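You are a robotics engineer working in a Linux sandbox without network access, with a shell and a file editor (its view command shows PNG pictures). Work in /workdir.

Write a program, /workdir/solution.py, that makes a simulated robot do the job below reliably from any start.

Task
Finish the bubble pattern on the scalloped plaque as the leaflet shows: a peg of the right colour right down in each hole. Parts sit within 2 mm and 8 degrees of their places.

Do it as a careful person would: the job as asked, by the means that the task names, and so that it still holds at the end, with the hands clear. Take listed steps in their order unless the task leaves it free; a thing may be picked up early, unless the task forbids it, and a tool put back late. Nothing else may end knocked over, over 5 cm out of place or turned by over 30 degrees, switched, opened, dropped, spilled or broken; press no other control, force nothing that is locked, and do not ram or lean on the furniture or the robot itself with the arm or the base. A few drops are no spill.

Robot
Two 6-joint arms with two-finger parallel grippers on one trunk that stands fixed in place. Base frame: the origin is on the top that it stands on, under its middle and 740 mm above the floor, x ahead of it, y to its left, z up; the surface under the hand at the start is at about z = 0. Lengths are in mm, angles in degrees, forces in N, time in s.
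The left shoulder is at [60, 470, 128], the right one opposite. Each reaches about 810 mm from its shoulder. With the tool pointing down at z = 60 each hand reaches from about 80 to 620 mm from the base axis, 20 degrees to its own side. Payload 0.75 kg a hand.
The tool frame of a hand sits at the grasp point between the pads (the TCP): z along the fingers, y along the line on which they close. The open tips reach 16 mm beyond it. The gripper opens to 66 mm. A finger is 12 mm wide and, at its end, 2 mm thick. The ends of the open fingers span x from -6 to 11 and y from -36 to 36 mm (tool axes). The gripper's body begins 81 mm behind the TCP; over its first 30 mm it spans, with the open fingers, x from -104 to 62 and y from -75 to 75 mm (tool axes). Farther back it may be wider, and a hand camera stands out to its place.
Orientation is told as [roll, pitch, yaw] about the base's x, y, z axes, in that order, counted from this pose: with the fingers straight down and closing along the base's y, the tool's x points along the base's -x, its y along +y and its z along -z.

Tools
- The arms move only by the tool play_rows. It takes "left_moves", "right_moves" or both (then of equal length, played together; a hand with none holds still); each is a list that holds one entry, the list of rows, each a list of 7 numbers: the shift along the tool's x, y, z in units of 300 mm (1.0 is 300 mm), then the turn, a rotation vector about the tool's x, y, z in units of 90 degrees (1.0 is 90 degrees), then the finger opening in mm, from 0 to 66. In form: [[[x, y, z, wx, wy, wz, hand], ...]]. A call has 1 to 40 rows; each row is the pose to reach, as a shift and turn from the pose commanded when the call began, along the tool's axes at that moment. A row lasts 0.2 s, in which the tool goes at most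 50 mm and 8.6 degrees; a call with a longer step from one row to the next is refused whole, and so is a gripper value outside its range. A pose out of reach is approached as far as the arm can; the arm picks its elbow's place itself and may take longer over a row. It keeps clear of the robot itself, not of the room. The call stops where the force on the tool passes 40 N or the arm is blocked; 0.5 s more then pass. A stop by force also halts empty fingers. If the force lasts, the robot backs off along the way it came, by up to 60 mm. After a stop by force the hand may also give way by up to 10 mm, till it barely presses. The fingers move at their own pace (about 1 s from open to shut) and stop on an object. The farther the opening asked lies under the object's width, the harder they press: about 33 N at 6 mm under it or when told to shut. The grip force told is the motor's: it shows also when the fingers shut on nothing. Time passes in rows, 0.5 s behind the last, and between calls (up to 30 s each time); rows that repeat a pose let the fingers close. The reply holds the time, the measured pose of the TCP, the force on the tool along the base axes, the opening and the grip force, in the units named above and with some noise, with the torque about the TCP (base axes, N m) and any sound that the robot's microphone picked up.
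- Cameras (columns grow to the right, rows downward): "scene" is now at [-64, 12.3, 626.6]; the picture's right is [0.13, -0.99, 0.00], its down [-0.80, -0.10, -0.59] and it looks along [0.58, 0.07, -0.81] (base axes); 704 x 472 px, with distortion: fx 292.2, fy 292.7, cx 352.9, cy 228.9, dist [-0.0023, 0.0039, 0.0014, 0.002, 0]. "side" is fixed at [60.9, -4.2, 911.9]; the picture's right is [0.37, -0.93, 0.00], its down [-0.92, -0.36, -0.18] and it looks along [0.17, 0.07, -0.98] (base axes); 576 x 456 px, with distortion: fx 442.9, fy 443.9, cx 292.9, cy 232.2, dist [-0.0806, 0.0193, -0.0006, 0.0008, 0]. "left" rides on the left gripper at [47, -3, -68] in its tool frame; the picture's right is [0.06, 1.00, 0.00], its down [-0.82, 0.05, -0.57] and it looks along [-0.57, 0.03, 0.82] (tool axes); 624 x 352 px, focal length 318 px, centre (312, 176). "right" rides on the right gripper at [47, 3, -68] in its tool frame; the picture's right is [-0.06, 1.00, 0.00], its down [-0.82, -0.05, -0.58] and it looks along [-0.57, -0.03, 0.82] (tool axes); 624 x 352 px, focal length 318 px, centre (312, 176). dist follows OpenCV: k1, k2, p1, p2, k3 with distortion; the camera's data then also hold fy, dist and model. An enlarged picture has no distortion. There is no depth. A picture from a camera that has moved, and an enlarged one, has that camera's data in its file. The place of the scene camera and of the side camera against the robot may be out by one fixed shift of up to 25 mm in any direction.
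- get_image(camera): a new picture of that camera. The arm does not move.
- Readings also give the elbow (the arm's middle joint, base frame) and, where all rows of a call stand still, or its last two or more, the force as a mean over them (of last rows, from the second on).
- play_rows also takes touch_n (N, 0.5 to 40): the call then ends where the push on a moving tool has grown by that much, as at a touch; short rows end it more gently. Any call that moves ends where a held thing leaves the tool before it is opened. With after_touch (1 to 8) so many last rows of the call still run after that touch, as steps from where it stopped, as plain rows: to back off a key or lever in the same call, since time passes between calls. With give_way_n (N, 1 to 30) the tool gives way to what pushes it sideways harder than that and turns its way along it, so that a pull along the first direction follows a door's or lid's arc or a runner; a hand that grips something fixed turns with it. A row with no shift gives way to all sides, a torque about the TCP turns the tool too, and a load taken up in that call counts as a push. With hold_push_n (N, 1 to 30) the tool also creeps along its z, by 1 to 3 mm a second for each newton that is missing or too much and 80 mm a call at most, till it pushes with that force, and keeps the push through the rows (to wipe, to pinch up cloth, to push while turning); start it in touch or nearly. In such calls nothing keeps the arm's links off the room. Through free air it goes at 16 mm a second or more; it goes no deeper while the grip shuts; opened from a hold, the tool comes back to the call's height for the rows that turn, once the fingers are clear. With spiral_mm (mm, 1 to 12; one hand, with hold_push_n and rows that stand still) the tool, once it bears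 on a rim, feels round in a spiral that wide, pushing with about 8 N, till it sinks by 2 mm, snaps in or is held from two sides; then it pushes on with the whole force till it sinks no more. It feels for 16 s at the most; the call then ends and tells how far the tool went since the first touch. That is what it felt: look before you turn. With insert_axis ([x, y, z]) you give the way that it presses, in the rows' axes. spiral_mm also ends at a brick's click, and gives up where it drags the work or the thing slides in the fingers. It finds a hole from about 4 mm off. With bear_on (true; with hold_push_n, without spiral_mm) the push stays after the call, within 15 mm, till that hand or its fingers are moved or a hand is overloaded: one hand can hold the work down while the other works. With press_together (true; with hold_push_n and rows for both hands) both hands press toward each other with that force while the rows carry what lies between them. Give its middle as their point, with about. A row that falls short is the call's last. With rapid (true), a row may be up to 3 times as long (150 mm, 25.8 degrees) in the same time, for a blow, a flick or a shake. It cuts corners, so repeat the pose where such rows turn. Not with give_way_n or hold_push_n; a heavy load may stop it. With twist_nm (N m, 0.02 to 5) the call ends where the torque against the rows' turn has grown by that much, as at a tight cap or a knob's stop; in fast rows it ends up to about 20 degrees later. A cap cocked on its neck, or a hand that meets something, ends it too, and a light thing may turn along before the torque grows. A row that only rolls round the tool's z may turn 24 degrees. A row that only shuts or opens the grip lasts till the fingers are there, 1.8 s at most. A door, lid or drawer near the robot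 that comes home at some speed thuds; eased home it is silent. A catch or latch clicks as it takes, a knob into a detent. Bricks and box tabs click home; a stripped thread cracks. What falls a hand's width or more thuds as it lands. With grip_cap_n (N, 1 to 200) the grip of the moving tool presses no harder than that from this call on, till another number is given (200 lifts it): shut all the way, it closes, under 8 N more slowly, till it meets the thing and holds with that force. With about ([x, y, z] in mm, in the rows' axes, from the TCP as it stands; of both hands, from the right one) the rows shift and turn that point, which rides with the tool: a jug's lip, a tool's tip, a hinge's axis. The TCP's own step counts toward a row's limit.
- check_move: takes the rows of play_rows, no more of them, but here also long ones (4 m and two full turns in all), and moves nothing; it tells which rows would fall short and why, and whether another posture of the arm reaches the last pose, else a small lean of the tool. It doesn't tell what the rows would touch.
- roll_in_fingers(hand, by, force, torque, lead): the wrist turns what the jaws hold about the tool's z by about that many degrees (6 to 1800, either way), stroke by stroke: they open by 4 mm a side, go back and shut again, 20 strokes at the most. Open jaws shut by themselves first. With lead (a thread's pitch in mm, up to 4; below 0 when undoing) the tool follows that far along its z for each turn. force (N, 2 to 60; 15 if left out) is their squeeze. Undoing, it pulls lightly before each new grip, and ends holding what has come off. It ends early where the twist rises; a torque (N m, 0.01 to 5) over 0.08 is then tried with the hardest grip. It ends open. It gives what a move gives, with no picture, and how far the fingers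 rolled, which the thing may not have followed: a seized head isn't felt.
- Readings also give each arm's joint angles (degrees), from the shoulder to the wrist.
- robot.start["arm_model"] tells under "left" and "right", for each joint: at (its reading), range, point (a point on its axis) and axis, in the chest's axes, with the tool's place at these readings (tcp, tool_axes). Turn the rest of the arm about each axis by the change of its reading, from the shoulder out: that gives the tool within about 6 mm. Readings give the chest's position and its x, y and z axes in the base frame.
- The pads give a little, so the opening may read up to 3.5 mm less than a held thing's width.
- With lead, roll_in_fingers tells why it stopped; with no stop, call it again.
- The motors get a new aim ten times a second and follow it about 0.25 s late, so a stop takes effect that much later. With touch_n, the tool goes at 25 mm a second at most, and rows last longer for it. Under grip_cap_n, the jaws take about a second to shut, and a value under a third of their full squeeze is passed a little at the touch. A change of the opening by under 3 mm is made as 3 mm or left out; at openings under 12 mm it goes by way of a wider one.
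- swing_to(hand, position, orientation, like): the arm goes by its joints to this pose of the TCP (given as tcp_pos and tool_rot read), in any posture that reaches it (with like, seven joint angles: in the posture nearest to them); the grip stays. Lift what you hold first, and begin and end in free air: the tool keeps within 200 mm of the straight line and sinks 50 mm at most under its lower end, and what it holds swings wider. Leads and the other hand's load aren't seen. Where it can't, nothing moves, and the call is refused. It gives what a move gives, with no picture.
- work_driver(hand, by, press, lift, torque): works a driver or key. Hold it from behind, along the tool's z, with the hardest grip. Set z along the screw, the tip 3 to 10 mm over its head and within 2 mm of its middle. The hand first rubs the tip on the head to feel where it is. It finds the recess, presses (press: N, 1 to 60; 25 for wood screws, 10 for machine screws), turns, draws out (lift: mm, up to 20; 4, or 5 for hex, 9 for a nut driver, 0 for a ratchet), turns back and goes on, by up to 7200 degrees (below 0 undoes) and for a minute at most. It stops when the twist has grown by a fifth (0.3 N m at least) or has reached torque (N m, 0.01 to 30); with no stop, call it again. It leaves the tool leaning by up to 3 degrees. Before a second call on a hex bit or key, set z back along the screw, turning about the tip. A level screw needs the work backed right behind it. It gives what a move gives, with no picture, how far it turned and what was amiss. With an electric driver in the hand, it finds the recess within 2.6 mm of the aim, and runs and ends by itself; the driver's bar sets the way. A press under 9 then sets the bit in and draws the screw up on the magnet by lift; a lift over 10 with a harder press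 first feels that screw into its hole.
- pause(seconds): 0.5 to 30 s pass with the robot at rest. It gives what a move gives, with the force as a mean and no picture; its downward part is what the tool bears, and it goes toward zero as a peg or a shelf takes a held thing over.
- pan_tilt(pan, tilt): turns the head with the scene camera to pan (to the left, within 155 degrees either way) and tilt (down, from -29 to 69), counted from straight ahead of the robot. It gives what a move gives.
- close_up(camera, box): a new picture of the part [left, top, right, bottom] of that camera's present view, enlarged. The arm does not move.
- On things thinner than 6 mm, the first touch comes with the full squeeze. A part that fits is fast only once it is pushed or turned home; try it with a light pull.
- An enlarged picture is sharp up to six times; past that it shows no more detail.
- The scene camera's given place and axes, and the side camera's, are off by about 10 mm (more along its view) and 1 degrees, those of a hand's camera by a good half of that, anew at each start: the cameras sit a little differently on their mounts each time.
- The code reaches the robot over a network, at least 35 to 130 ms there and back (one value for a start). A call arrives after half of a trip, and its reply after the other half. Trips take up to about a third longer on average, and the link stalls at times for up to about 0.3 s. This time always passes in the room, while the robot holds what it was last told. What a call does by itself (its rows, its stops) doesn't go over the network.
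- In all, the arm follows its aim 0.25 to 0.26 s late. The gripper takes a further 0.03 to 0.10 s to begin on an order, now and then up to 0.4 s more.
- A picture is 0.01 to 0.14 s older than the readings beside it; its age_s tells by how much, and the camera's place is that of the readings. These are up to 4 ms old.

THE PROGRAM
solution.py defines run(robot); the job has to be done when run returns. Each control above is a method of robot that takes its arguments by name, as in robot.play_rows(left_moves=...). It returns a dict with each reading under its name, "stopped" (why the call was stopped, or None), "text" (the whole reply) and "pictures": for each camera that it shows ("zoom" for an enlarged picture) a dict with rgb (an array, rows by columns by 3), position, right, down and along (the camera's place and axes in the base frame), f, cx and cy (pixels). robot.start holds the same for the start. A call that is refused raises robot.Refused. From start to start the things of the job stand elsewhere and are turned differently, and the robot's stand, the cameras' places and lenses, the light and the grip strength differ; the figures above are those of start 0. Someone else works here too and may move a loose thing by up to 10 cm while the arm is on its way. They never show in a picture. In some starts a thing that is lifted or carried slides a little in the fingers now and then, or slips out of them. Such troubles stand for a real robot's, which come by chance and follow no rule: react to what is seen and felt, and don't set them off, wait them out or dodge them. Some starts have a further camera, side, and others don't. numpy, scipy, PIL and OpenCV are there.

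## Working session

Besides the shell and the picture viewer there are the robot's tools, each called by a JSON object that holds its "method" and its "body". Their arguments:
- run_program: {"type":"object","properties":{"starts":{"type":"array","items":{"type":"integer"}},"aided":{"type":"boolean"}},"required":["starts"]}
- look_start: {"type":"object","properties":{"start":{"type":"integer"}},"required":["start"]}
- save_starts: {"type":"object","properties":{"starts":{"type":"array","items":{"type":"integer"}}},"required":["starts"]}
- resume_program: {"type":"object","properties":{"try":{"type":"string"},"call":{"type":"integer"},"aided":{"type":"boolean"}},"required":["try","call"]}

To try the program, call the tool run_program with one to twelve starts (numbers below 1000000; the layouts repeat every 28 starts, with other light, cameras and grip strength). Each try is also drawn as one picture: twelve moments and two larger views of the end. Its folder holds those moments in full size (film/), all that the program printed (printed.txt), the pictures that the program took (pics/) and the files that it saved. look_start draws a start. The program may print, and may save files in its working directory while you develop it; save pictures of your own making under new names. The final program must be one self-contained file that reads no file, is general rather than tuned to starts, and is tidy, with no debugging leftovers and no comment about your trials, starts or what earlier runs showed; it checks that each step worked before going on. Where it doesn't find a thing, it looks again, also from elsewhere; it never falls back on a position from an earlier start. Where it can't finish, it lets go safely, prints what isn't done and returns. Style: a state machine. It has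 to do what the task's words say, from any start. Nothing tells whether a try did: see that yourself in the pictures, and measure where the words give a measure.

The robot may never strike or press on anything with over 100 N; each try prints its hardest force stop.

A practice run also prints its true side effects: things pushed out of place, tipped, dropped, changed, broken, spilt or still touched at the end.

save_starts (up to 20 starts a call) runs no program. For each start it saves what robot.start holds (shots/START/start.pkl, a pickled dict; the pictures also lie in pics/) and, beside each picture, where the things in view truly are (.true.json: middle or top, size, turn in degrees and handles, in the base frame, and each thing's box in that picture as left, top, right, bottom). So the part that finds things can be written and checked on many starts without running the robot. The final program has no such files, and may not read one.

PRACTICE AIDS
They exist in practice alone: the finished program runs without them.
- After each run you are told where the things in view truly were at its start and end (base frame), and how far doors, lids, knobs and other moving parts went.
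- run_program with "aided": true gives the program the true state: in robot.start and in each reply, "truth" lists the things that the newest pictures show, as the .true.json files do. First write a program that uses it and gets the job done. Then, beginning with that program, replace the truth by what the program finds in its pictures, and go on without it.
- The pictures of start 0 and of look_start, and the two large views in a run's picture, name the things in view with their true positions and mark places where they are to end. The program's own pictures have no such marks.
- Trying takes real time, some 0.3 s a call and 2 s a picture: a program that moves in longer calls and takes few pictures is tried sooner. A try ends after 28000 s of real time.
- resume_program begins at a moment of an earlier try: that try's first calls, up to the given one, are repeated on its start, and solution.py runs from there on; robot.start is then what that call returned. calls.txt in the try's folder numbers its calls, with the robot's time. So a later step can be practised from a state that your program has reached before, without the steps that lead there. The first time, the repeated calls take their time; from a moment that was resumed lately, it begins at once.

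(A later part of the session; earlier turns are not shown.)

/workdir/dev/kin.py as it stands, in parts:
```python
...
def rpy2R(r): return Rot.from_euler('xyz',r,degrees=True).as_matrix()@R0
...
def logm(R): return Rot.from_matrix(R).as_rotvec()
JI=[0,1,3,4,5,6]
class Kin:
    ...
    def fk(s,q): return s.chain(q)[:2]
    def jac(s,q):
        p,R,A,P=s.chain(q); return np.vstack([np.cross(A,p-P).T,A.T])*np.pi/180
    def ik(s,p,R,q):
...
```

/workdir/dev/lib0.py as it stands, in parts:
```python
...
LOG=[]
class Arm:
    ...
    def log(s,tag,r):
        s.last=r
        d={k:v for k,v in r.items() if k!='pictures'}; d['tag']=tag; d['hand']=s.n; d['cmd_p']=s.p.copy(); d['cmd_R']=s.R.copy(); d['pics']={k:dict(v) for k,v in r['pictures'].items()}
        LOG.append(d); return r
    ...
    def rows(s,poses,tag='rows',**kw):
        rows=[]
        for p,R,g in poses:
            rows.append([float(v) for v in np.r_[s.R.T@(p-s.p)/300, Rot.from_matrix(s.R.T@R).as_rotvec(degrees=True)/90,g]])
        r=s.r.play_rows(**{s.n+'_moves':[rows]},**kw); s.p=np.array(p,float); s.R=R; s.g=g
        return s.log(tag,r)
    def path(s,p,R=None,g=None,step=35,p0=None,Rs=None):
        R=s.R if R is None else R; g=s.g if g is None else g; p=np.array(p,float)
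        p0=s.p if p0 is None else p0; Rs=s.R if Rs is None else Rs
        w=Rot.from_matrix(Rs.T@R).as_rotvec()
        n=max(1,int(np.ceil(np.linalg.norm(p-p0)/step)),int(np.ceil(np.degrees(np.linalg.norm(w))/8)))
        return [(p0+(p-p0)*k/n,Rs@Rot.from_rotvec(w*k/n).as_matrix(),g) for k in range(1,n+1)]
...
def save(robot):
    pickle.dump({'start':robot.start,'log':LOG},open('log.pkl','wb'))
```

```bash
cd /workdir; python3 dev/a6.py v | sed -n '5,38p;108,146p' | cut -c1-150
```

```text
[73. 27. 65.  0. 90. 73.] [-0.69 -0.39 -0.35  0.04 -0.03 -0.11] [ 0.11  0.07 -0.05 -0.04  0.01 -0.01]
[ 76.  53.  25.   0. 103.  75.] [-0.17  0.11 -0.59 -0.1   0.04 -0.22] [-0.01 -0.45  0.99  0.06 -0.63 -0.22]
[70. 41. 57.  0. 84. 70.] [-0.22  0.31 -0.16 -0.06 -0.11 -0.04] [ 0.04 -0.18  0.35 -0.08 -0.27  0.01]
[66. 36. 72.  0. 74. 66.] [ 0.    0.66  0.34  0.13 -0.03  0.06] [-0.   -0.07  0.06 -0.08  0.12  0.09]
[74. 38. 50. -0. 93. 22.] [-0.48 -0.11 -0.5   0.01  0.05 -0.12] [ 0.04  0.01  0.08  0.04 -0.07 -0.09]
[59. 35. 72. 22. 70. 98.] [ 0.18 -0.34  0.84  0.03 -0.29  0.09] [ 0.1  -0.1  -0.06 -0.3  -0.07  0.28]
[ 68.  66.   3.   6. 109. 119.] [-0.24 -2.02  0.27 -0.07 -0.07 -0.07] [ 0.11 -1.96  4.   -0.13 -2.11 -0.23]
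[ 67.  26.  75.  -2.  72. -34.] [-0.18 -0.87  0.56  0.02  0.07 -0.06] [ 0.03  0.16 -0.37  0.07  0.25 -0.05]
[ 66.  41.  56.   6.  82. -39.] [ 0.13 -0.41  0.54  0.03  0.01 -0.06] [ 0.    0.13 -0.34 -0.    0.25 -0.03]
[ 72.  59.  23.  -7. 106.  10.] [ 0.27  0.26 -0.47 -0.11  0.17 -0.26] [-0.09 -0.46  0.98  0.17 -0.61 -0.26]
[ 75.  40.  60.   6.  78. 107.] [ 0.17  0.33 -0.36  0.01  0.    0.01] [-0.03 -0.04  0.14  0.   -0.08 -0.03]
[ 61.  60.  20.  18. 116. -13.] [-0.33  0.18  0.29  0.03 -0.02 -0.11] [ 0.04 -0.13  0.19 -0.06 -0.02 -0.09]
[ 72.  41.  62.   4.  75. 121.] [ 0.37  0.53 -0.34 -0.02 -0.18 -0.03] [ 0.01 -0.13  0.3  -0.17 -0.24 -0.01]
[ 65.  40.  56.  12.  89. -24.] [-0.   -0.36  0.06 -0.03  0.05 -0.01] [-0.    0.08 -0.15  0.05  0.06 -0.  ]
[ 73.  48.  49.   4.  82. 107.] [ 0.26  0.21 -0.18 -0.05 -0.11 -0.03] [-0.   -0.11  0.24 -0.09 -0.21 -0.04]
[61. 33. 75. 33. 70. 32.] [ 0.44 -0.23  0.39  0.13 -0.22  0.17] [ 0.06 -0.03 -0.12 -0.29 -0.03  0.36]
[ 70.  36.  73.   4.  69. -22.] [ 0.54  0.36 -0.15  0.2   0.02 -0.01] [-0.05  0.12 -0.18 -0.06  0.27 -0.02]
[ 58.  39.  70.  26.  83. -19.] [ 0.27  0.06  0.25  0.14 -0.19  0.16] [ 0.04 -0.06 -0.01 -0.19 -0.03  0.28]
[ 66.  16.  95.   5.  68. -23.] [ 0.07 -0.06  0.07  0.13  0.06  0.03] [-0.01  0.09 -0.16 -0.    0.2   0.04]
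[74. 13. 98. -8. 58. 81.] [0.18 0.07 0.1  0.17 0.15 0.02] [-0.07  0.1  -0.2   0.15  0.29 -0.14]
[74. 23. 76.  4. 79. 44.] [-0.28 -0.19 -0.31  0.08 -0.04 -0.  ] [ 0.06  0.08 -0.06 -0.06  0.05  0.08]
[ 69.  45.  54.   6.  88. -29.] [-0.01  0.22 -0.35  0.04  0.06 -0.03] [-0.02  0.01  0.05  0.04 -0.   -0.05]
[70. 25. 87.  4. 67.  8.] [ 0.1   0.51 -0.36  0.17 -0.02  0.07] [-0.    0.04  0.   -0.09  0.11  0.11]
[59. 29. 74. 28. 88. 33.] [-0.42 -0.2   0.23  0.07 -0.16  0.16] [ 0.11 -0.1   0.07 -0.12 -0.13  0.27]
[ 72.  45.  49.   4.  84. 119.] [-0.13  0.16 -0.09 -0.04 -0.17 -0.08] [ 0.06 -0.14  0.28 -0.15 -0.22 -0.03]
[ 61.  38.  60.  21. 102. -20.] [-0.52 -0.17 -0.07  0.02 -0.05  0.11] [ 0.06 -0.06  0.11 -0.   -0.11  0.15]
[73. 28. 72.  4. 80. 70.] [-0.29 -0.37 -0.11  0.15 -0.   -0.01] [ 0.06  0.16 -0.25 -0.05  0.22  0.08]
[ 65.  27.  88.   3.  50. -21.] [ 0.64  0.09  0.49  0.2  -0.01  0.08] [-0.03  0.08 -0.28 -0.15  0.37  0.14]
[65. 37. 64.  4. 77. -9.] [ 0.13 -0.09  0.46  0.08 -0.04  0.02] [ 0.02  0.05 -0.18 -0.07  0.18  0.06]
[65. 23. 88. 22. 72. 81.] [-0.05 -0.02 -0.    0.15 -0.21  0.15] [ 0.11 -0.02 -0.02 -0.26 -0.03  0.36]
[ 67.  26.  82.   4.  71. -28.] [-0.09  0.05  0.23  0.18  0.03  0.  ] [ 0.03  0.08 -0.19 -0.05  0.27  0.06]
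[ 61.  60.  29.  19. 100. -46.] [ 0.22 -0.27  0.51  0.04 -0.13 -0.01] [ 0.03  0.17 -0.45 -0.11  0.24  0.11]
006_start16 right 32 rms [0.37 0.72 1.06 0.26 0.11 0.1 ] 
  dq [-0.33 -0.02 -0.15  2.76 -0.89 -1.34] cam [ 0.13 -0.13 -0.27  0.05  0.05  1.58] pl [ 0.14  2.93 -0.72 -0.33] flex [ 0.  0.  0. -0.  0. -0.]
[ 68.  55.  28.   3. 121. -19.] [-0.21 -0.17  0.18  0.   -0.1   0.09] [ 0.04 -0.   -0.04 -0.03  0.    0.14]
006_start4 right 31 rms [0.64 1.47 1.26 0.24 0.18 0.19] 
  dq [ 1.14 -0.1   0.45 -4.23  0.17  0.33] cam [ 0.   -0.06  0.14 -3.81 -5.24 -0.42] pl [-0.21 -2.77 -1.58 -0.16] flex [-0.  0. -0. -0. -0.  0.]
006_start4 right 31 rms [0.62 1.4  1.27 0.23 0.2  0.18] 
  dq [ 1.13 -0.4   1.48 -4.23  0.04  0.34] cam [-0.   -0.08  0.13 -3.67 -5.33 -1.07] pl [-0.21 -3.4  -1.6   0.05] flex [-0.    0.03 -0.22 -0.41 -0.38 
[ 75.  43.  37.   0. 101.  75.] [-0.14  0.73  0.02  0.11 -0.11 -0.01] [ 0.06  0.09 -0.17 -0.08 -0.06  0.05]
[78. 41. 50.  0. 91. 78.] [ 0.04  0.11 -0.43  0.1   0.01  0.  ] [-0.01 -0.07  0.2   0.03 -0.23 -0.02]
[79. 25. 84.  0. 73. 79.] [-0.12 -0.16  0.2   0.    0.02 -0.01] [ 0.   -0.05  0.03  0.02  0.01  0.01]
[72. 51. 43.  0. 87. 72.] [ 0.14 -0.08  0.31  0.17 -0.28  0.03] [ 0.06 -0.33  0.56 -0.21 -0.48  0.04]
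[80. 24. 74. -0. 83. 20.] [-0.05  0.16 -0.32 -0.11  0.12  0.04] [-0.03  0.14 -0.15  0.1   0.15 -0.09]
[63. 19. 89. 24. 72. -4.] [ 0.16  0.14  0.07 -0.07 -0.25 -0.21] [ 0.1  -0.07  0.03 -0.26 -0.16  0.35]
[ 75.  66.  -8.   0. 122. 132.] [ 2.36  5.31  4.34  0.5  -0.62  0.75] [ 0.08 -3.03  5.59 -0.58 -3.19 -1.  ]
[ 56.  -0. 110.  17.  59. -18.] [ 0.41  0.4   0.35 -0.1  -0.13 -0.1 ] [ 0.08  0.06 -0.18 -0.24  0.06  0.3 ]
[ 65.  22.  89.   0.  70. -54.] [-0.17  0.06  0.54 -0.07 -0.08 -0.05] [ 0.07 -0.02 -0.08 -0.11  0.13  0.15]
[ 71.  44.  50.  -0.  86. -31.] [-0.02  0.05  0.24 -0.05 -0.1  -0.02] [ 0.04  0.02 -0.09 -0.11  0.08  0.07]
[ 74.  22.  90. -18.  66. -34.] [ 0.22 -0.06  0.01 -0.18  0.15  0.13] [-0.07  0.09 -0.18  0.15  0.21 -0.33]
[76. 28. 78.  0. 74. 66.] [-0.02 -0.01  0.08 -0.01 -0.08 -0.04] [ 0.03 -0.01  0.   -0.08  0.    0.1 ]
[ 76.  59.  20.   4. 119.  49.] [-1.38 -4.89 -5.38 -1.05  0.32 -0.22] [-0.03 -3.54  8.28 -0.01 -3.65 -0.07]
[68. 21. 81. -1. 78. -2.] [-0.16  0.12  0.16 -0.01 -0.04  0.  ] [ 0.04  0.   -0.04 -0.04  0.03  0.05]
[ 67.  40.  60.  19.  95. -25.] [-0.19  0.33  0.33  0.04 -0.16 -0.19] [ 0.06 -0.1   0.07 -0.06 -0.16  0.23]
[ 78.  21.  93.  -1.  66. 109.] [ 0.12 -0.35  0.1  -0.05 -0.1  -0.03] [ 0.02 -0.04  0.05 -0.12  0.03  0.1 ]
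[ 76.   2. 110.  -3.  46.  76.] [ 0.01 -0.08 -0.06 -0.17 -0.   -0.  ] [ 0.02  0.07 -0.12 -0.06  0.21  0.04]
[79. 18. 91. -1. 70. 57.] [ 0.04 -0.28  0.08 -0.02  0.04 -0.  ] [-0.03 -0.03  0.04  0.03  0.03 -0.04]
[ 80.  14. 101.  -9.  43. 137.] [ 0.2  -0.08 -0.03 -0.19  0.05 -0.01] [-0.04  0.08 -0.17  0.09  0.27 -0.11]
[71. 19. 83. -0. 76. 58.] [-0.08  0.45  0.32 -0.1  -0.02  0.  ] [ 0.05  0.12 -0.25 -0.05  0.21  0.06]
[ 73.  31.  68.  12.  83. 108.] [-0.3   0.07 -0.05  0.03 -0.39 -0.1 ] [ 0.18 -0.13  0.18 -0.35 -0.25  0.28]
[ 71.  24.  76.   0.  80. 104.] [-0.27  0.13 -0.21 -0.1  -0.3   0.03] [ 0.17  0.01  0.02 -0.32 -0.03  0.2 ]
[ 70.  63.  15.  18. 118.  28.] [-1.86 -2.57 -0.83  0.3  -0.21 -0.4 ] [  0.07 -11.9   23.91  -1.96 -11.9   -3.78]
[ 82.  27.  72.  -3.  81. 105.] [-0.05 -0.08 -0.09 -0.02  0.03  0.05] [-0.01  0.    0.01  0.03  0.01 -0.06]
[71. 12. 95.  8. 62.  0.] [-0.08  0.5  -0.17 -0.19 -0.07 -0.05] [ 0.1   0.17 -0.25 -0.19  0.2   0.24]
[70. 28. 80. -3. 70. -2.] [ 0.08 -0.01  0.3  -0.08  0.02 -0.01] [-0.01  0.04 -0.13 -0.01  0.17  0.  ]
[ 75.  16. 101.   9.  52.  41.] [ 0.36 -0.1   0.27 -0.08 -0.02 -0.09] [-0.03  0.   -0.08 -0.07  0.13  0.11]
[77. 28. 77. -3. 75. 38.] [ 0.39 -0.12 -0.37 -0.04  0.12  0.04] [-0.09  0.06 -0.03  0.12  0.03 -0.16]
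[ 85.  15. 101. -25.  67.  42.] [ 0.18 -0.3  -0.14 -0.12  0.39  0.16] [-0.2  -0.03 -0.03  0.41 -0.01 -0.58]
[ 77.  25.  75.  -3.  79. 116.] [-0.2   0.05  0.   -0.02 -0.07  0.03] [ 0.06 -0.    0.   -0.08 -0.    0.04]
[ 85.  30.  74. -29.  81. -18.] [ 0.26 -0.22 -0.49 -0.27  0.37  0.16] [-0.15  0.1  -0.17  0.35  0.14 -0.53]
[[-0.06 -0.82 -0.57]
 [ 1.   -0.05 -0.03]
 [-0.   -0.57  0.82]] [ 46.25   2.8  -67.76]
```

```bash
cd /workdir; cat dev/kin.py dev/lib0.py > dev/lib1.py; cat >> dev/lib1.py <<'E'
np.set_printoptions(precision=2,suppress=True,linewidth=200)
def readq(K,d,h):
    q0=np.array(d[h+'_joint angles'])[JI]; p,R=K.fk(q0); J=K.jac(q0)
    e=np.r_[np.array(d[h+'_tcp_pos'])-p,logm(rpy2R(d[h+'_tool_rot'])@R.T)]
    W=np.r_[[1/0.1]*3,[1/np.radians(0.06)]*3]
    return q0+np.linalg.lstsq(np.vstack([J*W[:,None],np.eye(6)/0.04]),np.r_[e*W,np.zeros(6)],rcond=None)[0]
class JArm(Arm):
    def __init__(s,robot,name):
        super().__init__(robot,name); s.K=Kin(robot.start,name)
    def swing(s,p,rpy,tag='swing'):
        r=super().swing(p,rpy,tag); s.qc=s.K.ik(s.p,s.R,s.qr()); return r
    def qr(s): return readq(s.K,s.last,s.n)
    def jrows(s,Q,tag='j',**kw):
        r=s.rows([(*s.K.fk(q),s.g) for q in Q],tag,**kw); s.qc=np.array(Q[-1]); LOG[-1]['Q']=np.array(Q); return r
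E
cat dev/lib1.py > solution.py; cat >> solution.py <<'E'
def run(robot):
    a=JArm(robot,'left'); b=JArm(robot,'right')
    b.swing([330,-400,230],[0,0,0]); a.swing([300,60,120],[0,0,-60])
    a.jrows([a.qc+np.array([0,5,3,0,-8,0])*k/3 for k in (1,2,3)])
    q0=a.qc.copy()
    A=np.array([.5,.9,.9,.4,.35,.5])
    def dither(q,amps,n=1): return [q+A*m*(-1)**k for k,m in enumerate(amps) for _ in range(n)]+[q]
    for j in range(5):
        a.jrows(dither(q0,np.linspace(2,.3,8),2),'dith')
        st=A[j]/6
        for sg in [1]*14+[-1]*22:
            a.jrows([a.qc+np.eye(6)[j]*st*sg],f'step{j}')
    rng=np.random.default_rng(0)
    for name,amps,n in (('d1',np.linspace(2,.3,8),2),('d2',np.linspace(3,.5,12),1),('d3',np.linspace(1.5,.7,6),2),('d4',np.linspace(3.5,1,24),1)):
        for k in range(8):
            q=q0+rng.uniform(-1.5,1.5,6)
            a.jrows([q]+dither(q,amps,n),name)
            a.log(name+'p',robot.pause(seconds=2))
    save(robot)
E
cat > dev/a7.py <<'E'
import pickle,sys; sys.path.insert(0,'dev')
from lib1 import *
D=pickle.load(open(sys.argv[1],'rb'))
K={h:Kin(D['start'],h) for h in('left','right')}
for d in D['log']:
    h=d['hand']
    if 't' not in d: continue
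    q=readq(K[h],d,h); qc=K[h].ik(d['cmd_p'],d['cmd_R'],q)
    print(d['tag'],d['t'],q,q-qc,np.array(d[h+'_tcp_pos'])-d['cmd_p'])
E
```

```text
(no output)
```

{"method": "run_program", "body": {"starts": [0]}}

```text
start 0: the program crashed; ended at 5 s after 4 calls; force stops 0; side effects: none; picture: runs/007_start0/film.png
truly, at the start (base frame, mm): scalloped plaque middle [313.0, 67.0, 9.0], turned -82.0 degrees; blue bubble peg middle [236.0, 277.0, 20.0], turned -70.0 degrees; blue bubble peg middle [97.0, -141.0, 12.0], turned -123.0 degrees; blue bubble peg middle [334.0, 264.0, 20.0], turned -70.0 degrees; red bubble peg middle [277.0, 292.0, 19.0], turned -70.0 degrees; red bubble peg middle [314.0, -119.0, 19.0], turned -78.0 degrees; red bubble peg middle [375.0, 278.0, 19.0], turned -70.0 degrees; red bubble peg middle [280.0, -173.0, 19.0], turned -78.0 degrees; green bubble peg middle [292.0, 249.0, 20.0], turned -70.0 degrees; green bubble peg middle [228.0, -137.0, 20.0], turned -78.0 degrees; green bubble peg middle [357.0, -110.0, 20.0], turned -78.0 degrees; pink bubble peg middle [360.0, 322.0, 21.0], turned -70.0 degrees; pink bubble peg middle [253.0, -57.0, 13.0], turned -62.0 degrees; pink bubble peg middle [318.0, 307.0, 21.0], turned -70.0 degrees; yellow bubble peg middle [323.0, -164.0, 20.0], turned -78.0 degrees; drop holder middle [297.0, -146.0, 9.0], turned -78.0 degrees
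truly, at the end (base frame, mm): scalloped plaque middle [313.0, 67.0, 9.0], turned -82.0 degrees; blue bubble peg middle [236.0, 277.0, 20.0], turned -70.0 degrees; blue bubble peg middle [97.0, -141.0, 12.0], turned -123.0 degrees; blue bubble peg middle [334.0, 264.0, 20.0], turned -70.0 degrees; red bubble peg middle [277.0, 292.0, 19.0], turned -70.0 degrees; red bubble peg middle [314.0, -119.0, 19.0], turned -78.0 degrees; red bubble peg middle [375.0, 278.0, 19.0], turned -70.0 degrees; red bubble peg middle [280.0, -173.0, 19.0], turned -78.0 degrees; green bubble peg middle [292.0, 249.0, 20.0], turned -70.0 degrees; green bubble peg middle [228.0, -137.0, 20.0], turned -78.0 degrees; green bubble peg middle [357.0, -110.0, 20.0], turned -78.0 degrees; pink bubble peg middle [360.0, 322.0, 21.0], turned -70.0 degrees; pink bubble peg middle [253.0, -57.0, 13.0], turned -62.0 degrees; pink bubble peg middle [318.0, 307.0, 21.0], turned -70.0 degrees; yellow bubble peg middle [251.0, 234.0, 20.0], turned -70.0 degrees; drop holder middle [297.0, -146.0, 9.0], turned -78.0 degrees
Traceback (most recent call last):
  File "solution.py", line 96, in run
    a.jrows(dither(q0,np.linspace(2,.3,8),2),'dith')
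    ~~~~~~~^^^^^^^^^^^^^^^^^^^^^^^^^^^^^^^^^^^^^^^^^
  File "solution.py", line 87, in jrows
    r=s.rows([(*s.K.fk(q),s.g) for q in Q],tag,**kw); s.qc=np.array(Q[-1]); LOG[-1]['Q']=np.array(Q); return r
  File "solution.py", line 56, in rows
    r=s.r.play_rows(**{s.n+'_moves':[rows]},**kw); s.p=np.array(p,float); s.R=R; s.g=g
Refused: row 3 steps farther than a row can; nothing moved
```

```bash
cd /workdir; d=$(ls -d runs/*/ | tail -1); cat > dev/a8.py <<'E'
import pickle,sys; sys.path.insert(0,'dev')
from lib1 import *
D=pickle.load(open(sys.argv[1],'rb'))
K=Kin(D['start'],'left'); G={}
for d in D['log']:
    if d['hand']!='left': continue
    q=readq(K,d,'left'); qc=K.ik(d['cmd_p'],d['cmd_R'],q)
    G.setdefault(d['tag'],[]).append((q,qc,np.array(d['left_tcp_pos'])-d['cmd_p']))
for j in range(5):
    g=G[f'step{j}']; q=np.array([x[0] for x in g]); qc=np.array([x[1] for x in g])
    print(j,'q ',q[:,j]-qc[0,j]); print('  err',(q-qc)[:,j]); print('  others range',np.ptp(q,axis=0))
for n in ('dith','d1','d1p','d2','d2p','d3','d3p','d4','d4p'):
    e=np.array([x[0]-x[1] for x in G[n]]); p=np.array([x[2] for x in G[n]]); print(n,e.mean(0),e.std(0),p.mean(0),p.std(0))
E
python3 dev/a8.py $d/log.pkl
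```

```text
Traceback (most recent call last):
  File "/workdir/dev/a8.py", line 3, in <module>
    D=pickle.load(open(sys.argv[1],'rb'))
                  ~~~~^^^^^^^^^^^^^^^^^^
FileNotFoundError: [Errno 2] No such file or directory: 'runs/007_start0//log.pkl'
```

```bash
cd /workdir; sed -i 's/A=np.array(\[.5,.9,.9,.4,.35,.5\])/A=np.array([.5,.9,-.9,.4,.35,.5])/' solution.py; sed -i 's/np.linspace(3.5,1,24)/np.linspace(2.8,1,24)/; s/np.linspace(3,.5,12)/np.linspace(2.8,.5,12)/' solution.py
```

```text
(no output)
```

{"method": "run_program", "body": {"starts": [0], "aided": true}}

```text
start 0: the program ran to its end; ended at 378 s after 252 calls; force stops 0; side effects: none; picture: runs/008_start0/film.png
truly, at the start (base frame, mm): scalloped plaque middle [313.0, 67.0, 9.0], turned -82.0 degrees; blue bubble peg middle [236.0, 277.0, 20.0], turned -70.0 degrees; blue bubble peg middle [97.0, -141.0, 12.0], turned -123.0 degrees; blue bubble peg middle [334.0, 264.0, 20.0], turned -70.0 degrees; red bubble peg middle [277.0, 292.0, 19.0], turned -70.0 degrees; red bubble peg middle [314.0, -119.0, 19.0], turned -78.0 degrees; red bubble peg middle [375.0, 278.0, 19.0], turned -70.0 degrees; red bubble peg middle [280.0, -173.0, 19.0], turned -78.0 degrees; green bubble peg middle [292.0, 249.0, 20.0], turned -70.0 degrees; green bubble peg middle [228.0, -137.0, 20.0], turned -78.0 degrees; green bubble peg middle [357.0, -110.0, 20.0], turned -78.0 degrees; pink bubble peg middle [360.0, 322.0, 21.0], turned -70.0 degrees; pink bubble peg middle [253.0, -57.0, 13.0], turned -62.0 degrees; pink bubble peg middle [318.0, 307.0, 21.0], turned -70.0 degrees; yellow bubble peg middle [323.0, -164.0, 20.0], turned -78.0 degrees; drop holder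 middle [297.0, -146.0, 9.0], turned -78.0 degrees
truly, at the end (base frame, mm): scalloped plaque middle [313.0, 67.0, 9.0], turned -82.0 degrees; blue bubble peg middle [236.0, 277.0, 20.0], turned -70.0 degrees; blue bubble peg middle [97.0, -141.0, 12.0], turned -123.0 degrees; blue bubble peg middle [334.0, 264.0, 20.0], turned -70.0 degrees; red bubble peg middle [277.0, 292.0, 19.0], turned -70.0 degrees; red bubble peg middle [314.0, -119.0, 19.0], turned -78.0 degrees; red bubble peg middle [375.0, 278.0, 19.0], turned -70.0 degrees; red bubble peg middle [280.0, -173.0, 19.0], turned -78.0 degrees; green bubble peg middle [292.0, 249.0, 20.0], turned -70.0 degrees; green bubble peg middle [228.0, -137.0, 20.0], turned -78.0 degrees; green bubble peg middle [357.0, -110.0, 20.0], turned -78.0 degrees; pink bubble peg middle [360.0, 322.0, 21.0], turned -70.0 degrees; pink bubble peg middle [253.0, -57.0, 13.0], turned -62.0 degrees; pink bubble peg middle [318.0, 307.0, 21.0], turned -70.0 degrees; yellow bubble peg middle [251.0, 234.0, 20.0], turned -70.0 degrees; drop holder middle [297.0, -146.0, 9.0], turned -78.0 degrees
```

```bash
cd /workdir; d=$(ls -d runs/*/ | tail -1); python3 dev/a8.py $d/log.pkl
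```

```text
0 q  [-0.08 -0.08 -0.08 -0.06 -0.05  0.06  0.13  0.19  0.3   0.28  0.39  0.48  0.48  0.59  0.6   0.61  0.61  0.61  0.61  0.61  0.6   0.57  0.57  0.57  0.53  0.51  0.46  0.41  0.23  0.03 -0.06 -0.11 -0.31
 -0.32 -0.33 -0.51]
  err [-0.08 -0.16 -0.24 -0.31 -0.38 -0.35 -0.37 -0.39 -0.37 -0.47 -0.45 -0.44 -0.52 -0.49 -0.4  -0.31 -0.22 -0.14 -0.06  0.02  0.1   0.15  0.24  0.32  0.36  0.42  0.46  0.49  0.4   0.28  0.27  0.31  0.19
  0.26  0.34  0.24]
  others range [1.12 0.22 0.23 0.31 0.63 0.32]
1 q  [1.37 1.34 1.33 1.35 1.33 1.32 1.33 1.38 1.4  1.76 1.96 2.03 2.12 2.38 2.41 2.41 2.44 2.43 2.45 2.44 2.43 2.39 2.38 2.36 2.33 2.24 2.01 1.98 1.94 1.61 1.52 1.44 1.15 1.09 0.97 0.78]
  err [1.37 1.19 1.03 0.9  0.73 0.57 0.43 0.33 0.2  0.41 0.46 0.38 0.32 0.43 0.61 0.76 0.94 1.08 1.25 1.39 1.53 1.64 1.78 1.91 2.03 2.09 2.01 2.13 2.24 2.06 2.12 2.19 2.05 2.14 2.17 2.13]
  others range [0.07 1.67 0.48 0.31 0.99 0.03]
2 q  [ 0.5   0.48  0.5   0.45  0.2  -0.1  -0.16 -0.21 -0.4  -0.62 -0.78 -1.09 -1.2  -1.46 -1.51 -1.5  -1.49 -1.31 -0.96 -0.81 -0.8  -0.72 -0.61 -0.37 -0.33 -0.19 -0.1   0.23  0.33  0.52  0.77  0.78  1.13
  1.15  1.24  1.59]
  err [ 0.5   0.63  0.8   0.9   0.8   0.65  0.74  0.84  0.8   0.73  0.72  0.56  0.6   0.49  0.29  0.15  0.01  0.04  0.24  0.24  0.1   0.03 -0.01  0.08 -0.03 -0.04 -0.1   0.08  0.03  0.07  0.17  0.03  0.23
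  0.1   0.04  0.24]
  others range [0.05 0.09 3.1  0.35 0.84 0.03]
3 q  [-0.09 -0.09 -0.09 -0.09 -0.08 -0.08 -0.08  0.42  0.42  0.42  0.44  0.63  0.63  0.63  0.63  0.63  0.63  0.63  0.63  0.35  0.35  0.35  0.34  0.34  0.34  0.34  0.34  0.1   0.03  0.04 -0.36 -0.26 -0.26
 -0.26 -0.55 -0.55]
  err [-0.09 -0.16 -0.22 -0.29 -0.35 -0.42 -0.48 -0.05 -0.11 -0.18 -0.23 -0.11 -0.17 -0.24 -0.17 -0.11 -0.04  0.03  0.09 -0.12 -0.05  0.01  0.08  0.14  0.21  0.28  0.34  0.16  0.17  0.24 -0.1   0.07  0.14
  0.2  -0.02  0.05]
  others range [0.05 0.3  0.42 1.18 0.77 0.21]
4 q  [ 0.31  0.3   0.28  0.25  0.15  0.15  0.16  0.67  0.67  0.68  0.67  0.68  0.68  0.65  0.66  0.66  0.66  0.67  0.68  0.65  0.65  0.65  0.65  0.65  0.12  0.12  0.12  0.12  0.12  0.12  0.12 -0.18 -0.34
 -0.34 -0.33 -0.27]
  err [ 0.31  0.24  0.16  0.07 -0.09 -0.14 -0.19  0.26  0.21  0.15  0.09  0.03 -0.02 -0.11 -0.04  0.02  0.08  0.15  0.21  0.24  0.3   0.36  0.41  0.48  0.01  0.06  0.12  0.18  0.24  0.29  0.36  0.11  0.01
  0.07  0.13  0.25]
  others range [0.05 0.12 0.12 0.3  1.02 0.03]
dith [ 0.    1.37  0.25 -0.09  0.15 -0.04] [0.01 0.15 0.17 0.04 0.15 0.05] [ -1.5    3.17 -12.77] [0.19 0.47 0.97]
d1 [-0.    1.13  0.54 -0.1   0.11  0.01] [0.09 0.15 0.19 0.11 0.22 0.16] [ -1.95   4.11 -12.2 ] [0.67 0.57 1.42]
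d1p [ 0.    1.13  0.51 -0.1   0.11  0.01] [0.08 0.13 0.19 0.11 0.2  0.16] [ -1.92   3.93 -11.97] [0.6  0.44 1.33]
d2 [-0.    1.13  0.48 -0.07  0.12 -0.04] [0.08 0.11 0.18 0.09 0.21 0.12] [ -2.     3.95 -11.82] [1.01 0.72 1.27]
d2p [-0.    1.11  0.46 -0.07  0.11 -0.03] [0.07 0.1  0.15 0.09 0.22 0.12] [ -1.92   3.77 -11.63] [0.96 0.63 1.21]
d3 [ 0.01  1.1   0.72 -0.09 -0.04  0.01] [0.09 0.09 0.23 0.06 0.15 0.16] [ -2.38   4.52 -12.79] [0.57 1.03 1.4 ]
d3p [ 0.02  1.09  0.69 -0.09  0.01  0.02] [0.09 0.09 0.22 0.06 0.15 0.16] [ -2.42   4.47 -12.5 ] [0.63 0.92 1.24]
d4 [ 0.04  1.03  0.81 -0.07 -0.11  0.01] [0.06 0.1  0.21 0.08 0.1  0.11] [ -2.73   4.43 -12.71] [0.95 0.88 1.5 ]
d4p [ 0.04  1.02  0.78 -0.04 -0.08  0.  ] [0.06 0.1  0.17 0.06 0.11 0.1 ] [ -2.75   4.28 -12.47] [0.93 0.76 1.33]
```

```bash
cd /workdir; python3 dev/a7.py runs/008_start0/log.pkl | sed -n '4,78p' | cut -c1-150
```

```text
dith 8.8 [59.65 31.25 79.22 -0.11 71.29 -0.39] [-0.    1.34  0.48 -0.12 -0.09  0.01] [ -1.58   3.55 -13.65]
step0 9.5 [59.65 31.25 79.21 -0.11 71.39 -0.38] [-0.08  1.33  0.47 -0.11  0.01  0.01] [ -1.17   4.1  -13.55]
step0 10.3 [59.65 31.24 79.21 -0.11 71.39 -0.38] [-0.16  1.32  0.47 -0.11  0.01  0.01] [ -0.56   4.46 -13.45]
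step0 11.2 [59.66 31.23 79.23 -0.11 71.4  -0.38] [-0.24  1.31  0.48 -0.11  0.02  0.01] [ -0.05   4.91 -13.45]
step0 11.9 [59.68 31.22 79.22 -0.11 71.41 -0.31] [-0.31  1.31  0.48 -0.12  0.02  0.08] [  0.46   5.17 -13.35]
step0 12.8 [59.68 31.21 79.23 -0.11 71.42 -0.31] [-0.38  1.29  0.48 -0.12  0.03  0.09] [  0.97   5.52 -13.25]
step0 13.6 [59.79 31.23 79.17 -0.11 71.68 -0.3 ] [-0.35  1.32  0.42 -0.11  0.3   0.09] [  0.48   5.87 -13.15]
step0 14.3 [59.86 31.21 79.2  -0.12 71.71 -0.31] [-0.37  1.29  0.45 -0.13  0.32  0.08] [  0.6    6.22 -13.05]
step0 15.1 [59.92 31.26 79.1  -0.09 71.77 -0.3 ] [-0.39  1.34  0.35 -0.1   0.39  0.1 ] [  0.71   5.97 -13.05]
step0 15.8 [60.03 31.22 79.1  -0.09 71.8  -0.29] [-0.37  1.3   0.35 -0.1   0.42  0.1 ] [  0.52   5.92 -12.65]
step0 16.6 [60.01 31.22 79.11  0.09 71.61 -0.32] [-0.47  1.3   0.37  0.09  0.22  0.07] [  1.04   5.57 -12.75]
step0 17.4 [60.12 31.23 79.07  0.1  71.46 -0.32] [-0.45  1.32  0.33  0.09  0.08  0.08] [  1.25   4.82 -12.75]
step0 18.1 [60.21 31.22 79.1   0.09 71.48 -0.32] [-0.44  1.3   0.35  0.09  0.09  0.07] [  1.07   4.96 -12.75]
step0 18.9 [60.21 31.22 79.1   0.09 71.48 -0.32] [-0.52  1.3   0.35  0.09  0.09  0.07] [  1.68   5.31 -12.75]
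step0 19.7 [60.33 31.2  79.11  0.1  71.49 -0.31] [-0.49  1.29  0.36  0.1   0.11  0.08] [  1.4    5.25 -12.65]
step0 20.4 [60.33 31.19 79.11  0.1  71.5  -0.31] [-0.4   1.28  0.36  0.1   0.11  0.08] [  0.68   4.91 -12.55]
step0 21.2 [60.34 31.19 79.12  0.11 71.5  -0.31] [-0.31  1.27  0.37  0.1   0.12  0.08] [ -0.03   4.56 -12.55]
step0 21.9 [60.35 31.17 79.15  0.11 71.51 -0.31] [-0.22  1.25  0.4   0.1   0.13  0.08] [ -0.75   4.32 -12.55]
step0 22.7 [60.35 31.15 79.15  0.11 71.5  -0.31] [-0.14  1.24  0.41  0.1   0.12  0.08] [ -1.36   3.97 -12.45]
step0 23.5 [60.34 31.14 79.15  0.12 71.51 -0.38] [-0.06  1.23  0.4   0.12  0.12  0.01] [ -1.98   3.62 -12.35]
step0 24.2 [60.34 31.14 79.15  0.12 71.51 -0.48] [ 0.02  1.23  0.4   0.12  0.12 -0.09] [ -2.59   3.27 -12.35]
step0 25.0 [60.33 31.11 79.2   0.1  71.4  -0.61] [ 0.1   1.2   0.46  0.1   0.02 -0.22] [ -3.     2.82 -12.35]
step0 25.7 [60.3  31.11 79.18 -0.12 71.27 -0.43] [ 0.15  1.2   0.43 -0.12 -0.11 -0.04] [ -2.42   2.47 -12.25]
step0 26.5 [60.3  31.11 79.18 -0.17 71.28 -0.39] [ 0.24  1.2   0.44 -0.18 -0.11 -0.  ] [ -2.93   2.22 -12.25]
step0 27.3 [60.3  31.11 79.18 -0.17 71.28 -0.39] [ 0.32  1.2   0.44 -0.18 -0.11 -0.  ] [ -3.54   1.87 -12.25]
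step0 28.0 [60.26 31.09 79.22 -0.19 71.22 -0.41] [ 0.36  1.18  0.48 -0.19 -0.16 -0.01] [ -3.75   1.81 -12.25]
step0 28.8 [60.24 31.09 79.23 -0.17 71.23 -0.41] [ 0.42  1.17  0.49 -0.18 -0.15 -0.02] [ -4.36   1.56 -12.25]
step0 29.8 [60.19 31.1  79.22 -0.18 71.22 -0.4 ] [ 0.46  1.19  0.47 -0.18 -0.16 -0.  ] [ -4.57   1.3  -12.35]
step0 30.5 [60.14 31.1  79.22 -0.13 71.22 -0.42] [ 0.49  1.19  0.48 -0.13 -0.16 -0.03] [ -4.88   1.15 -12.35]
step0 31.3 [59.96 31.1  79.25 -0.12 71.17 -0.41] [ 0.4   1.18  0.5  -0.12 -0.21 -0.02] [ -4.19   1.39 -12.45]
step0 32.0 [59.76 31.06 79.31 -0.12 71.18 -0.41] [ 0.28  1.14  0.56 -0.12 -0.2  -0.02] [ -3.5    2.13 -12.45]
step0 32.8 [59.67 31.04 79.28 -0.12 71.18 -0.41] [ 0.27  1.13  0.53 -0.12 -0.21 -0.02] [ -3.31   1.97 -12.15]
step0 33.5 [59.63 31.04 79.27 -0.09 71.18 -0.39] [ 0.31  1.13  0.53 -0.1  -0.21 -0.  ] [ -3.71   1.72 -12.15]
step0 34.3 [59.42 31.06 79.28 -0.07 71.17 -0.4 ] [ 0.19  1.14  0.54 -0.07 -0.21 -0.01] [ -2.92   2.25 -12.35]
step0 35.1 [59.41 31.06 79.28 -0.07 71.17 -0.4 ] [ 0.26  1.15  0.53 -0.08 -0.22 -0.01] [ -3.43   1.89 -12.35]
step0 35.8 [59.41 31.05 79.29 -0.07 71.18 -0.4 ] [ 0.34  1.13  0.54 -0.08 -0.2  -0.01] [ -4.03   1.63 -12.25]
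step0 36.6 [59.22 31.05 79.29 -0.07 71.18 -0.4 ] [ 0.24  1.13  0.54 -0.07 -0.2  -0.01] [ -3.34   2.07 -12.25]
dith 40.6 [59.67 31.44 78.94 -0.12 71.6  -0.41] [ 0.02  1.53  0.19 -0.12  0.22 -0.02] [ -1.68   3.35 -13.85]
step1 41.3 [59.67 31.43 78.95 -0.12 71.41 -0.41] [ 0.02  1.37  0.21 -0.12  0.03 -0.02] [ -1.29   2.7  -12.58]
step1 42.1 [59.66 31.41 78.96 -0.12 71.17 -0.41] [ 0.01  1.19  0.21 -0.13 -0.21 -0.02] [ -0.6    1.75 -11.11]
step1 42.9 [59.65 31.4  79.06 -0.13 71.17 -0.41] [ 0.    1.03  0.31 -0.13 -0.21 -0.02] [ -0.71   2.09 -10.24]
step1 43.6 [59.71 31.42 79.1  -0.1  71.08 -0.4 ] [ 0.06  0.9   0.35 -0.11 -0.3  -0.01] [-1.12  1.64 -9.37]
step1 44.4 [59.66 31.4  79.4  -0.12 70.79 -0.41] [ 0.02  0.73  0.65 -0.12 -0.6  -0.02] [-0.93  2.17 -9.4 ]
step1 45.1 [59.65 31.38 79.43 -0.01 71.53 -0.4 ] [ 0.    0.57  0.68 -0.02  0.15 -0.  ] [-2.43  4.31 -8.03]
step1 45.9 [59.66 31.39 79.4  -0.01 71.49 -0.39] [ 0.01  0.43  0.65 -0.02  0.11 -0.  ] [-2.23  3.84 -6.77]
step1 46.6 [59.67 31.44 79.38 -0.   71.25 -0.39] [ 0.03  0.33  0.63 -0.01 -0.13  0.  ] [-1.84  2.78 -5.9 ]
step1 47.4 [59.66 31.47 79.38 -0.01 70.96 -0.39] [ 0.01  0.2   0.63 -0.02 -0.42 -0.  ] [-1.03  1.8  -4.83]
step1 48.2 [59.66 31.83 79.42 -0.01 71.5  -0.39] [ 0.01  0.41  0.67 -0.02  0.12 -0.  ] [-2.33  3.93 -6.67]
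step1 48.9 [59.64 32.03 79.42 -0.02 71.4  -0.4 ] [-0.01  0.46  0.67 -0.02  0.02 -0.01] [-2.03  3.85 -7.1 ]
step1 49.8 [59.65 32.09 79.38 -0.02 71.28 -0.4 ] [-0.    0.38  0.64 -0.02 -0.1  -0.  ] [-1.72  3.17 -6.24]
step1 50.5 [59.67 32.18 79.41 -0.01 71.   -0.39] [ 0.02  0.32  0.66 -0.01 -0.38  0.  ] [-1.51  2.29 -5.87]
step1 51.3 [59.66 32.45 79.4   0.09 71.09 -0.4 ] [ 0.02  0.43  0.66  0.08 -0.3  -0.01] [-1.91  2.5  -6.81]
step1 52.1 [59.68 32.47 79.38  0.09 71.3  -0.4 ] [ 0.03  0.61  0.63  0.09 -0.08 -0.  ] [-2.51  3.19 -8.07]
step1 52.8 [59.68 32.47 79.38  0.09 71.4  -0.4 ] [ 0.03  0.76  0.64  0.09  0.02 -0.  ] [-2.82  3.67 -9.34]
step1 53.6 [59.66 32.51 79.37  0.08 71.67 -0.4 ] [ 0.01  0.94  0.62  0.08  0.29 -0.01] [ -3.13   4.75 -10.8 ]
step1 54.3 [59.66 32.49 79.32 -0.19 71.72 -0.41] [ 0.01  1.08  0.57 -0.2   0.34 -0.01] [ -2.43   5.33 -11.67]
step1 55.1 [59.66 32.51 79.28  0.02 71.37 -0.39] [ 0.01  1.25  0.53  0.01 -0.01 -0.  ] [ -2.43   3.9  -13.03]
step1 55.9 [59.66 32.5  79.28  0.02 71.48 -0.39] [ 0.01  1.39  0.53  0.01  0.1  -0.  ] [ -2.74   4.38 -14.2 ]
step1 56.6 [59.65 32.5  79.26 -0.02 71.28 -0.39] [ 0.    1.53  0.52 -0.02 -0.11 -0.  ] [ -2.23   3.94 -15.37]
step1 57.4 [59.65 32.45 79.31 -0.02 71.28 -0.39] [ 0.    1.64  0.56 -0.02 -0.1  -0.  ] [ -2.43   4.31 -16.53]
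step1 58.3 [59.64 32.45 79.29 -0.02 71.48 -0.4 ] [-0.01  1.78  0.54 -0.02  0.1  -0.  ] [ -2.73   4.97 -17.6 ]
step1 59.1 [59.64 32.42 79.29 -0.02 71.4  -0.4 ] [-0.01  1.91  0.55 -0.03  0.01 -0.01] [ -2.62   4.94 -18.67]
step1 59.9 [59.66 32.39 79.3  -0.01 71.61 -0.39] [ 0.01  2.03  0.55 -0.02  0.23  0.  ] [ -3.31   5.59 -19.64]
step1 60.6 [59.64 32.3  79.25 -0.02 71.77 -0.4 ] [-0.01  2.09  0.5  -0.03  0.39 -0.01] [ -3.2    5.95 -19.91]
step1 61.4 [59.67 32.08 79.27  0.09 71.39 -0.4 ] [ 0.02  2.01  0.52  0.08  0.01 -0.01] [ -3.09   4.5  -19.48]
step1 62.1 [59.66 32.05 79.24  0.09 71.62 -0.4 ] [ 0.01  2.13  0.5   0.08  0.24 -0.01] [ -3.48   5.25 -20.35]
step1 63.0 [59.67 32.01 79.18  0.09 71.78 -0.4 ] [ 0.02  2.24  0.43  0.09  0.39 -0.01] [ -3.67   5.39 -20.92]
step1 63.8 [59.64 31.67 79.16 -0.02 71.23 -0.4 ] [-0.01  2.06  0.41 -0.02 -0.15 -0.01] [ -1.95   3.64 -19.49]
step1 64.5 [59.64 31.58 79.21 -0.02 71.62 -0.4 ] [-0.01  2.12  0.46 -0.02  0.24 -0.01] [ -2.83   5.18 -20.06]
step1 65.3 [59.65 31.5  79.15 -0.02 71.74 -0.4 ] [-0.    2.19  0.4  -0.02  0.36 -0.  ] [ -2.91   5.22 -20.43]
step1 66.0 [59.66 31.22 79.13  0.09 71.41 -0.4 ] [ 0.01  2.05  0.38  0.08  0.03 -0.01] [ -2.59   3.75 -19.21]
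step1 66.8 [59.65 31.15 79.16  0.11 71.42 -0.41] [ 0.    2.14  0.41  0.1   0.04 -0.02] [ -2.77   3.98 -20.08]
step1 67.6 [59.65 31.04 79.11  0.11 71.69 -0.41] [-0.    2.17  0.36  0.1   0.31 -0.02] [ -3.04   4.51 -20.15]
step1 68.4 [59.64 30.84 79.12 -0.2  71.59 -0.41] [-0.01  2.13  0.37 -0.2   0.21 -0.02] [ -1.92   4.74 -19.83]
dith 72.4 [59.62 31.11 79.12 -0.1  71.45 -0.49] [-0.02  1.2   0.38 -0.1   0.07 -0.1 ] [ -1.38   3.35 -11.95]
```

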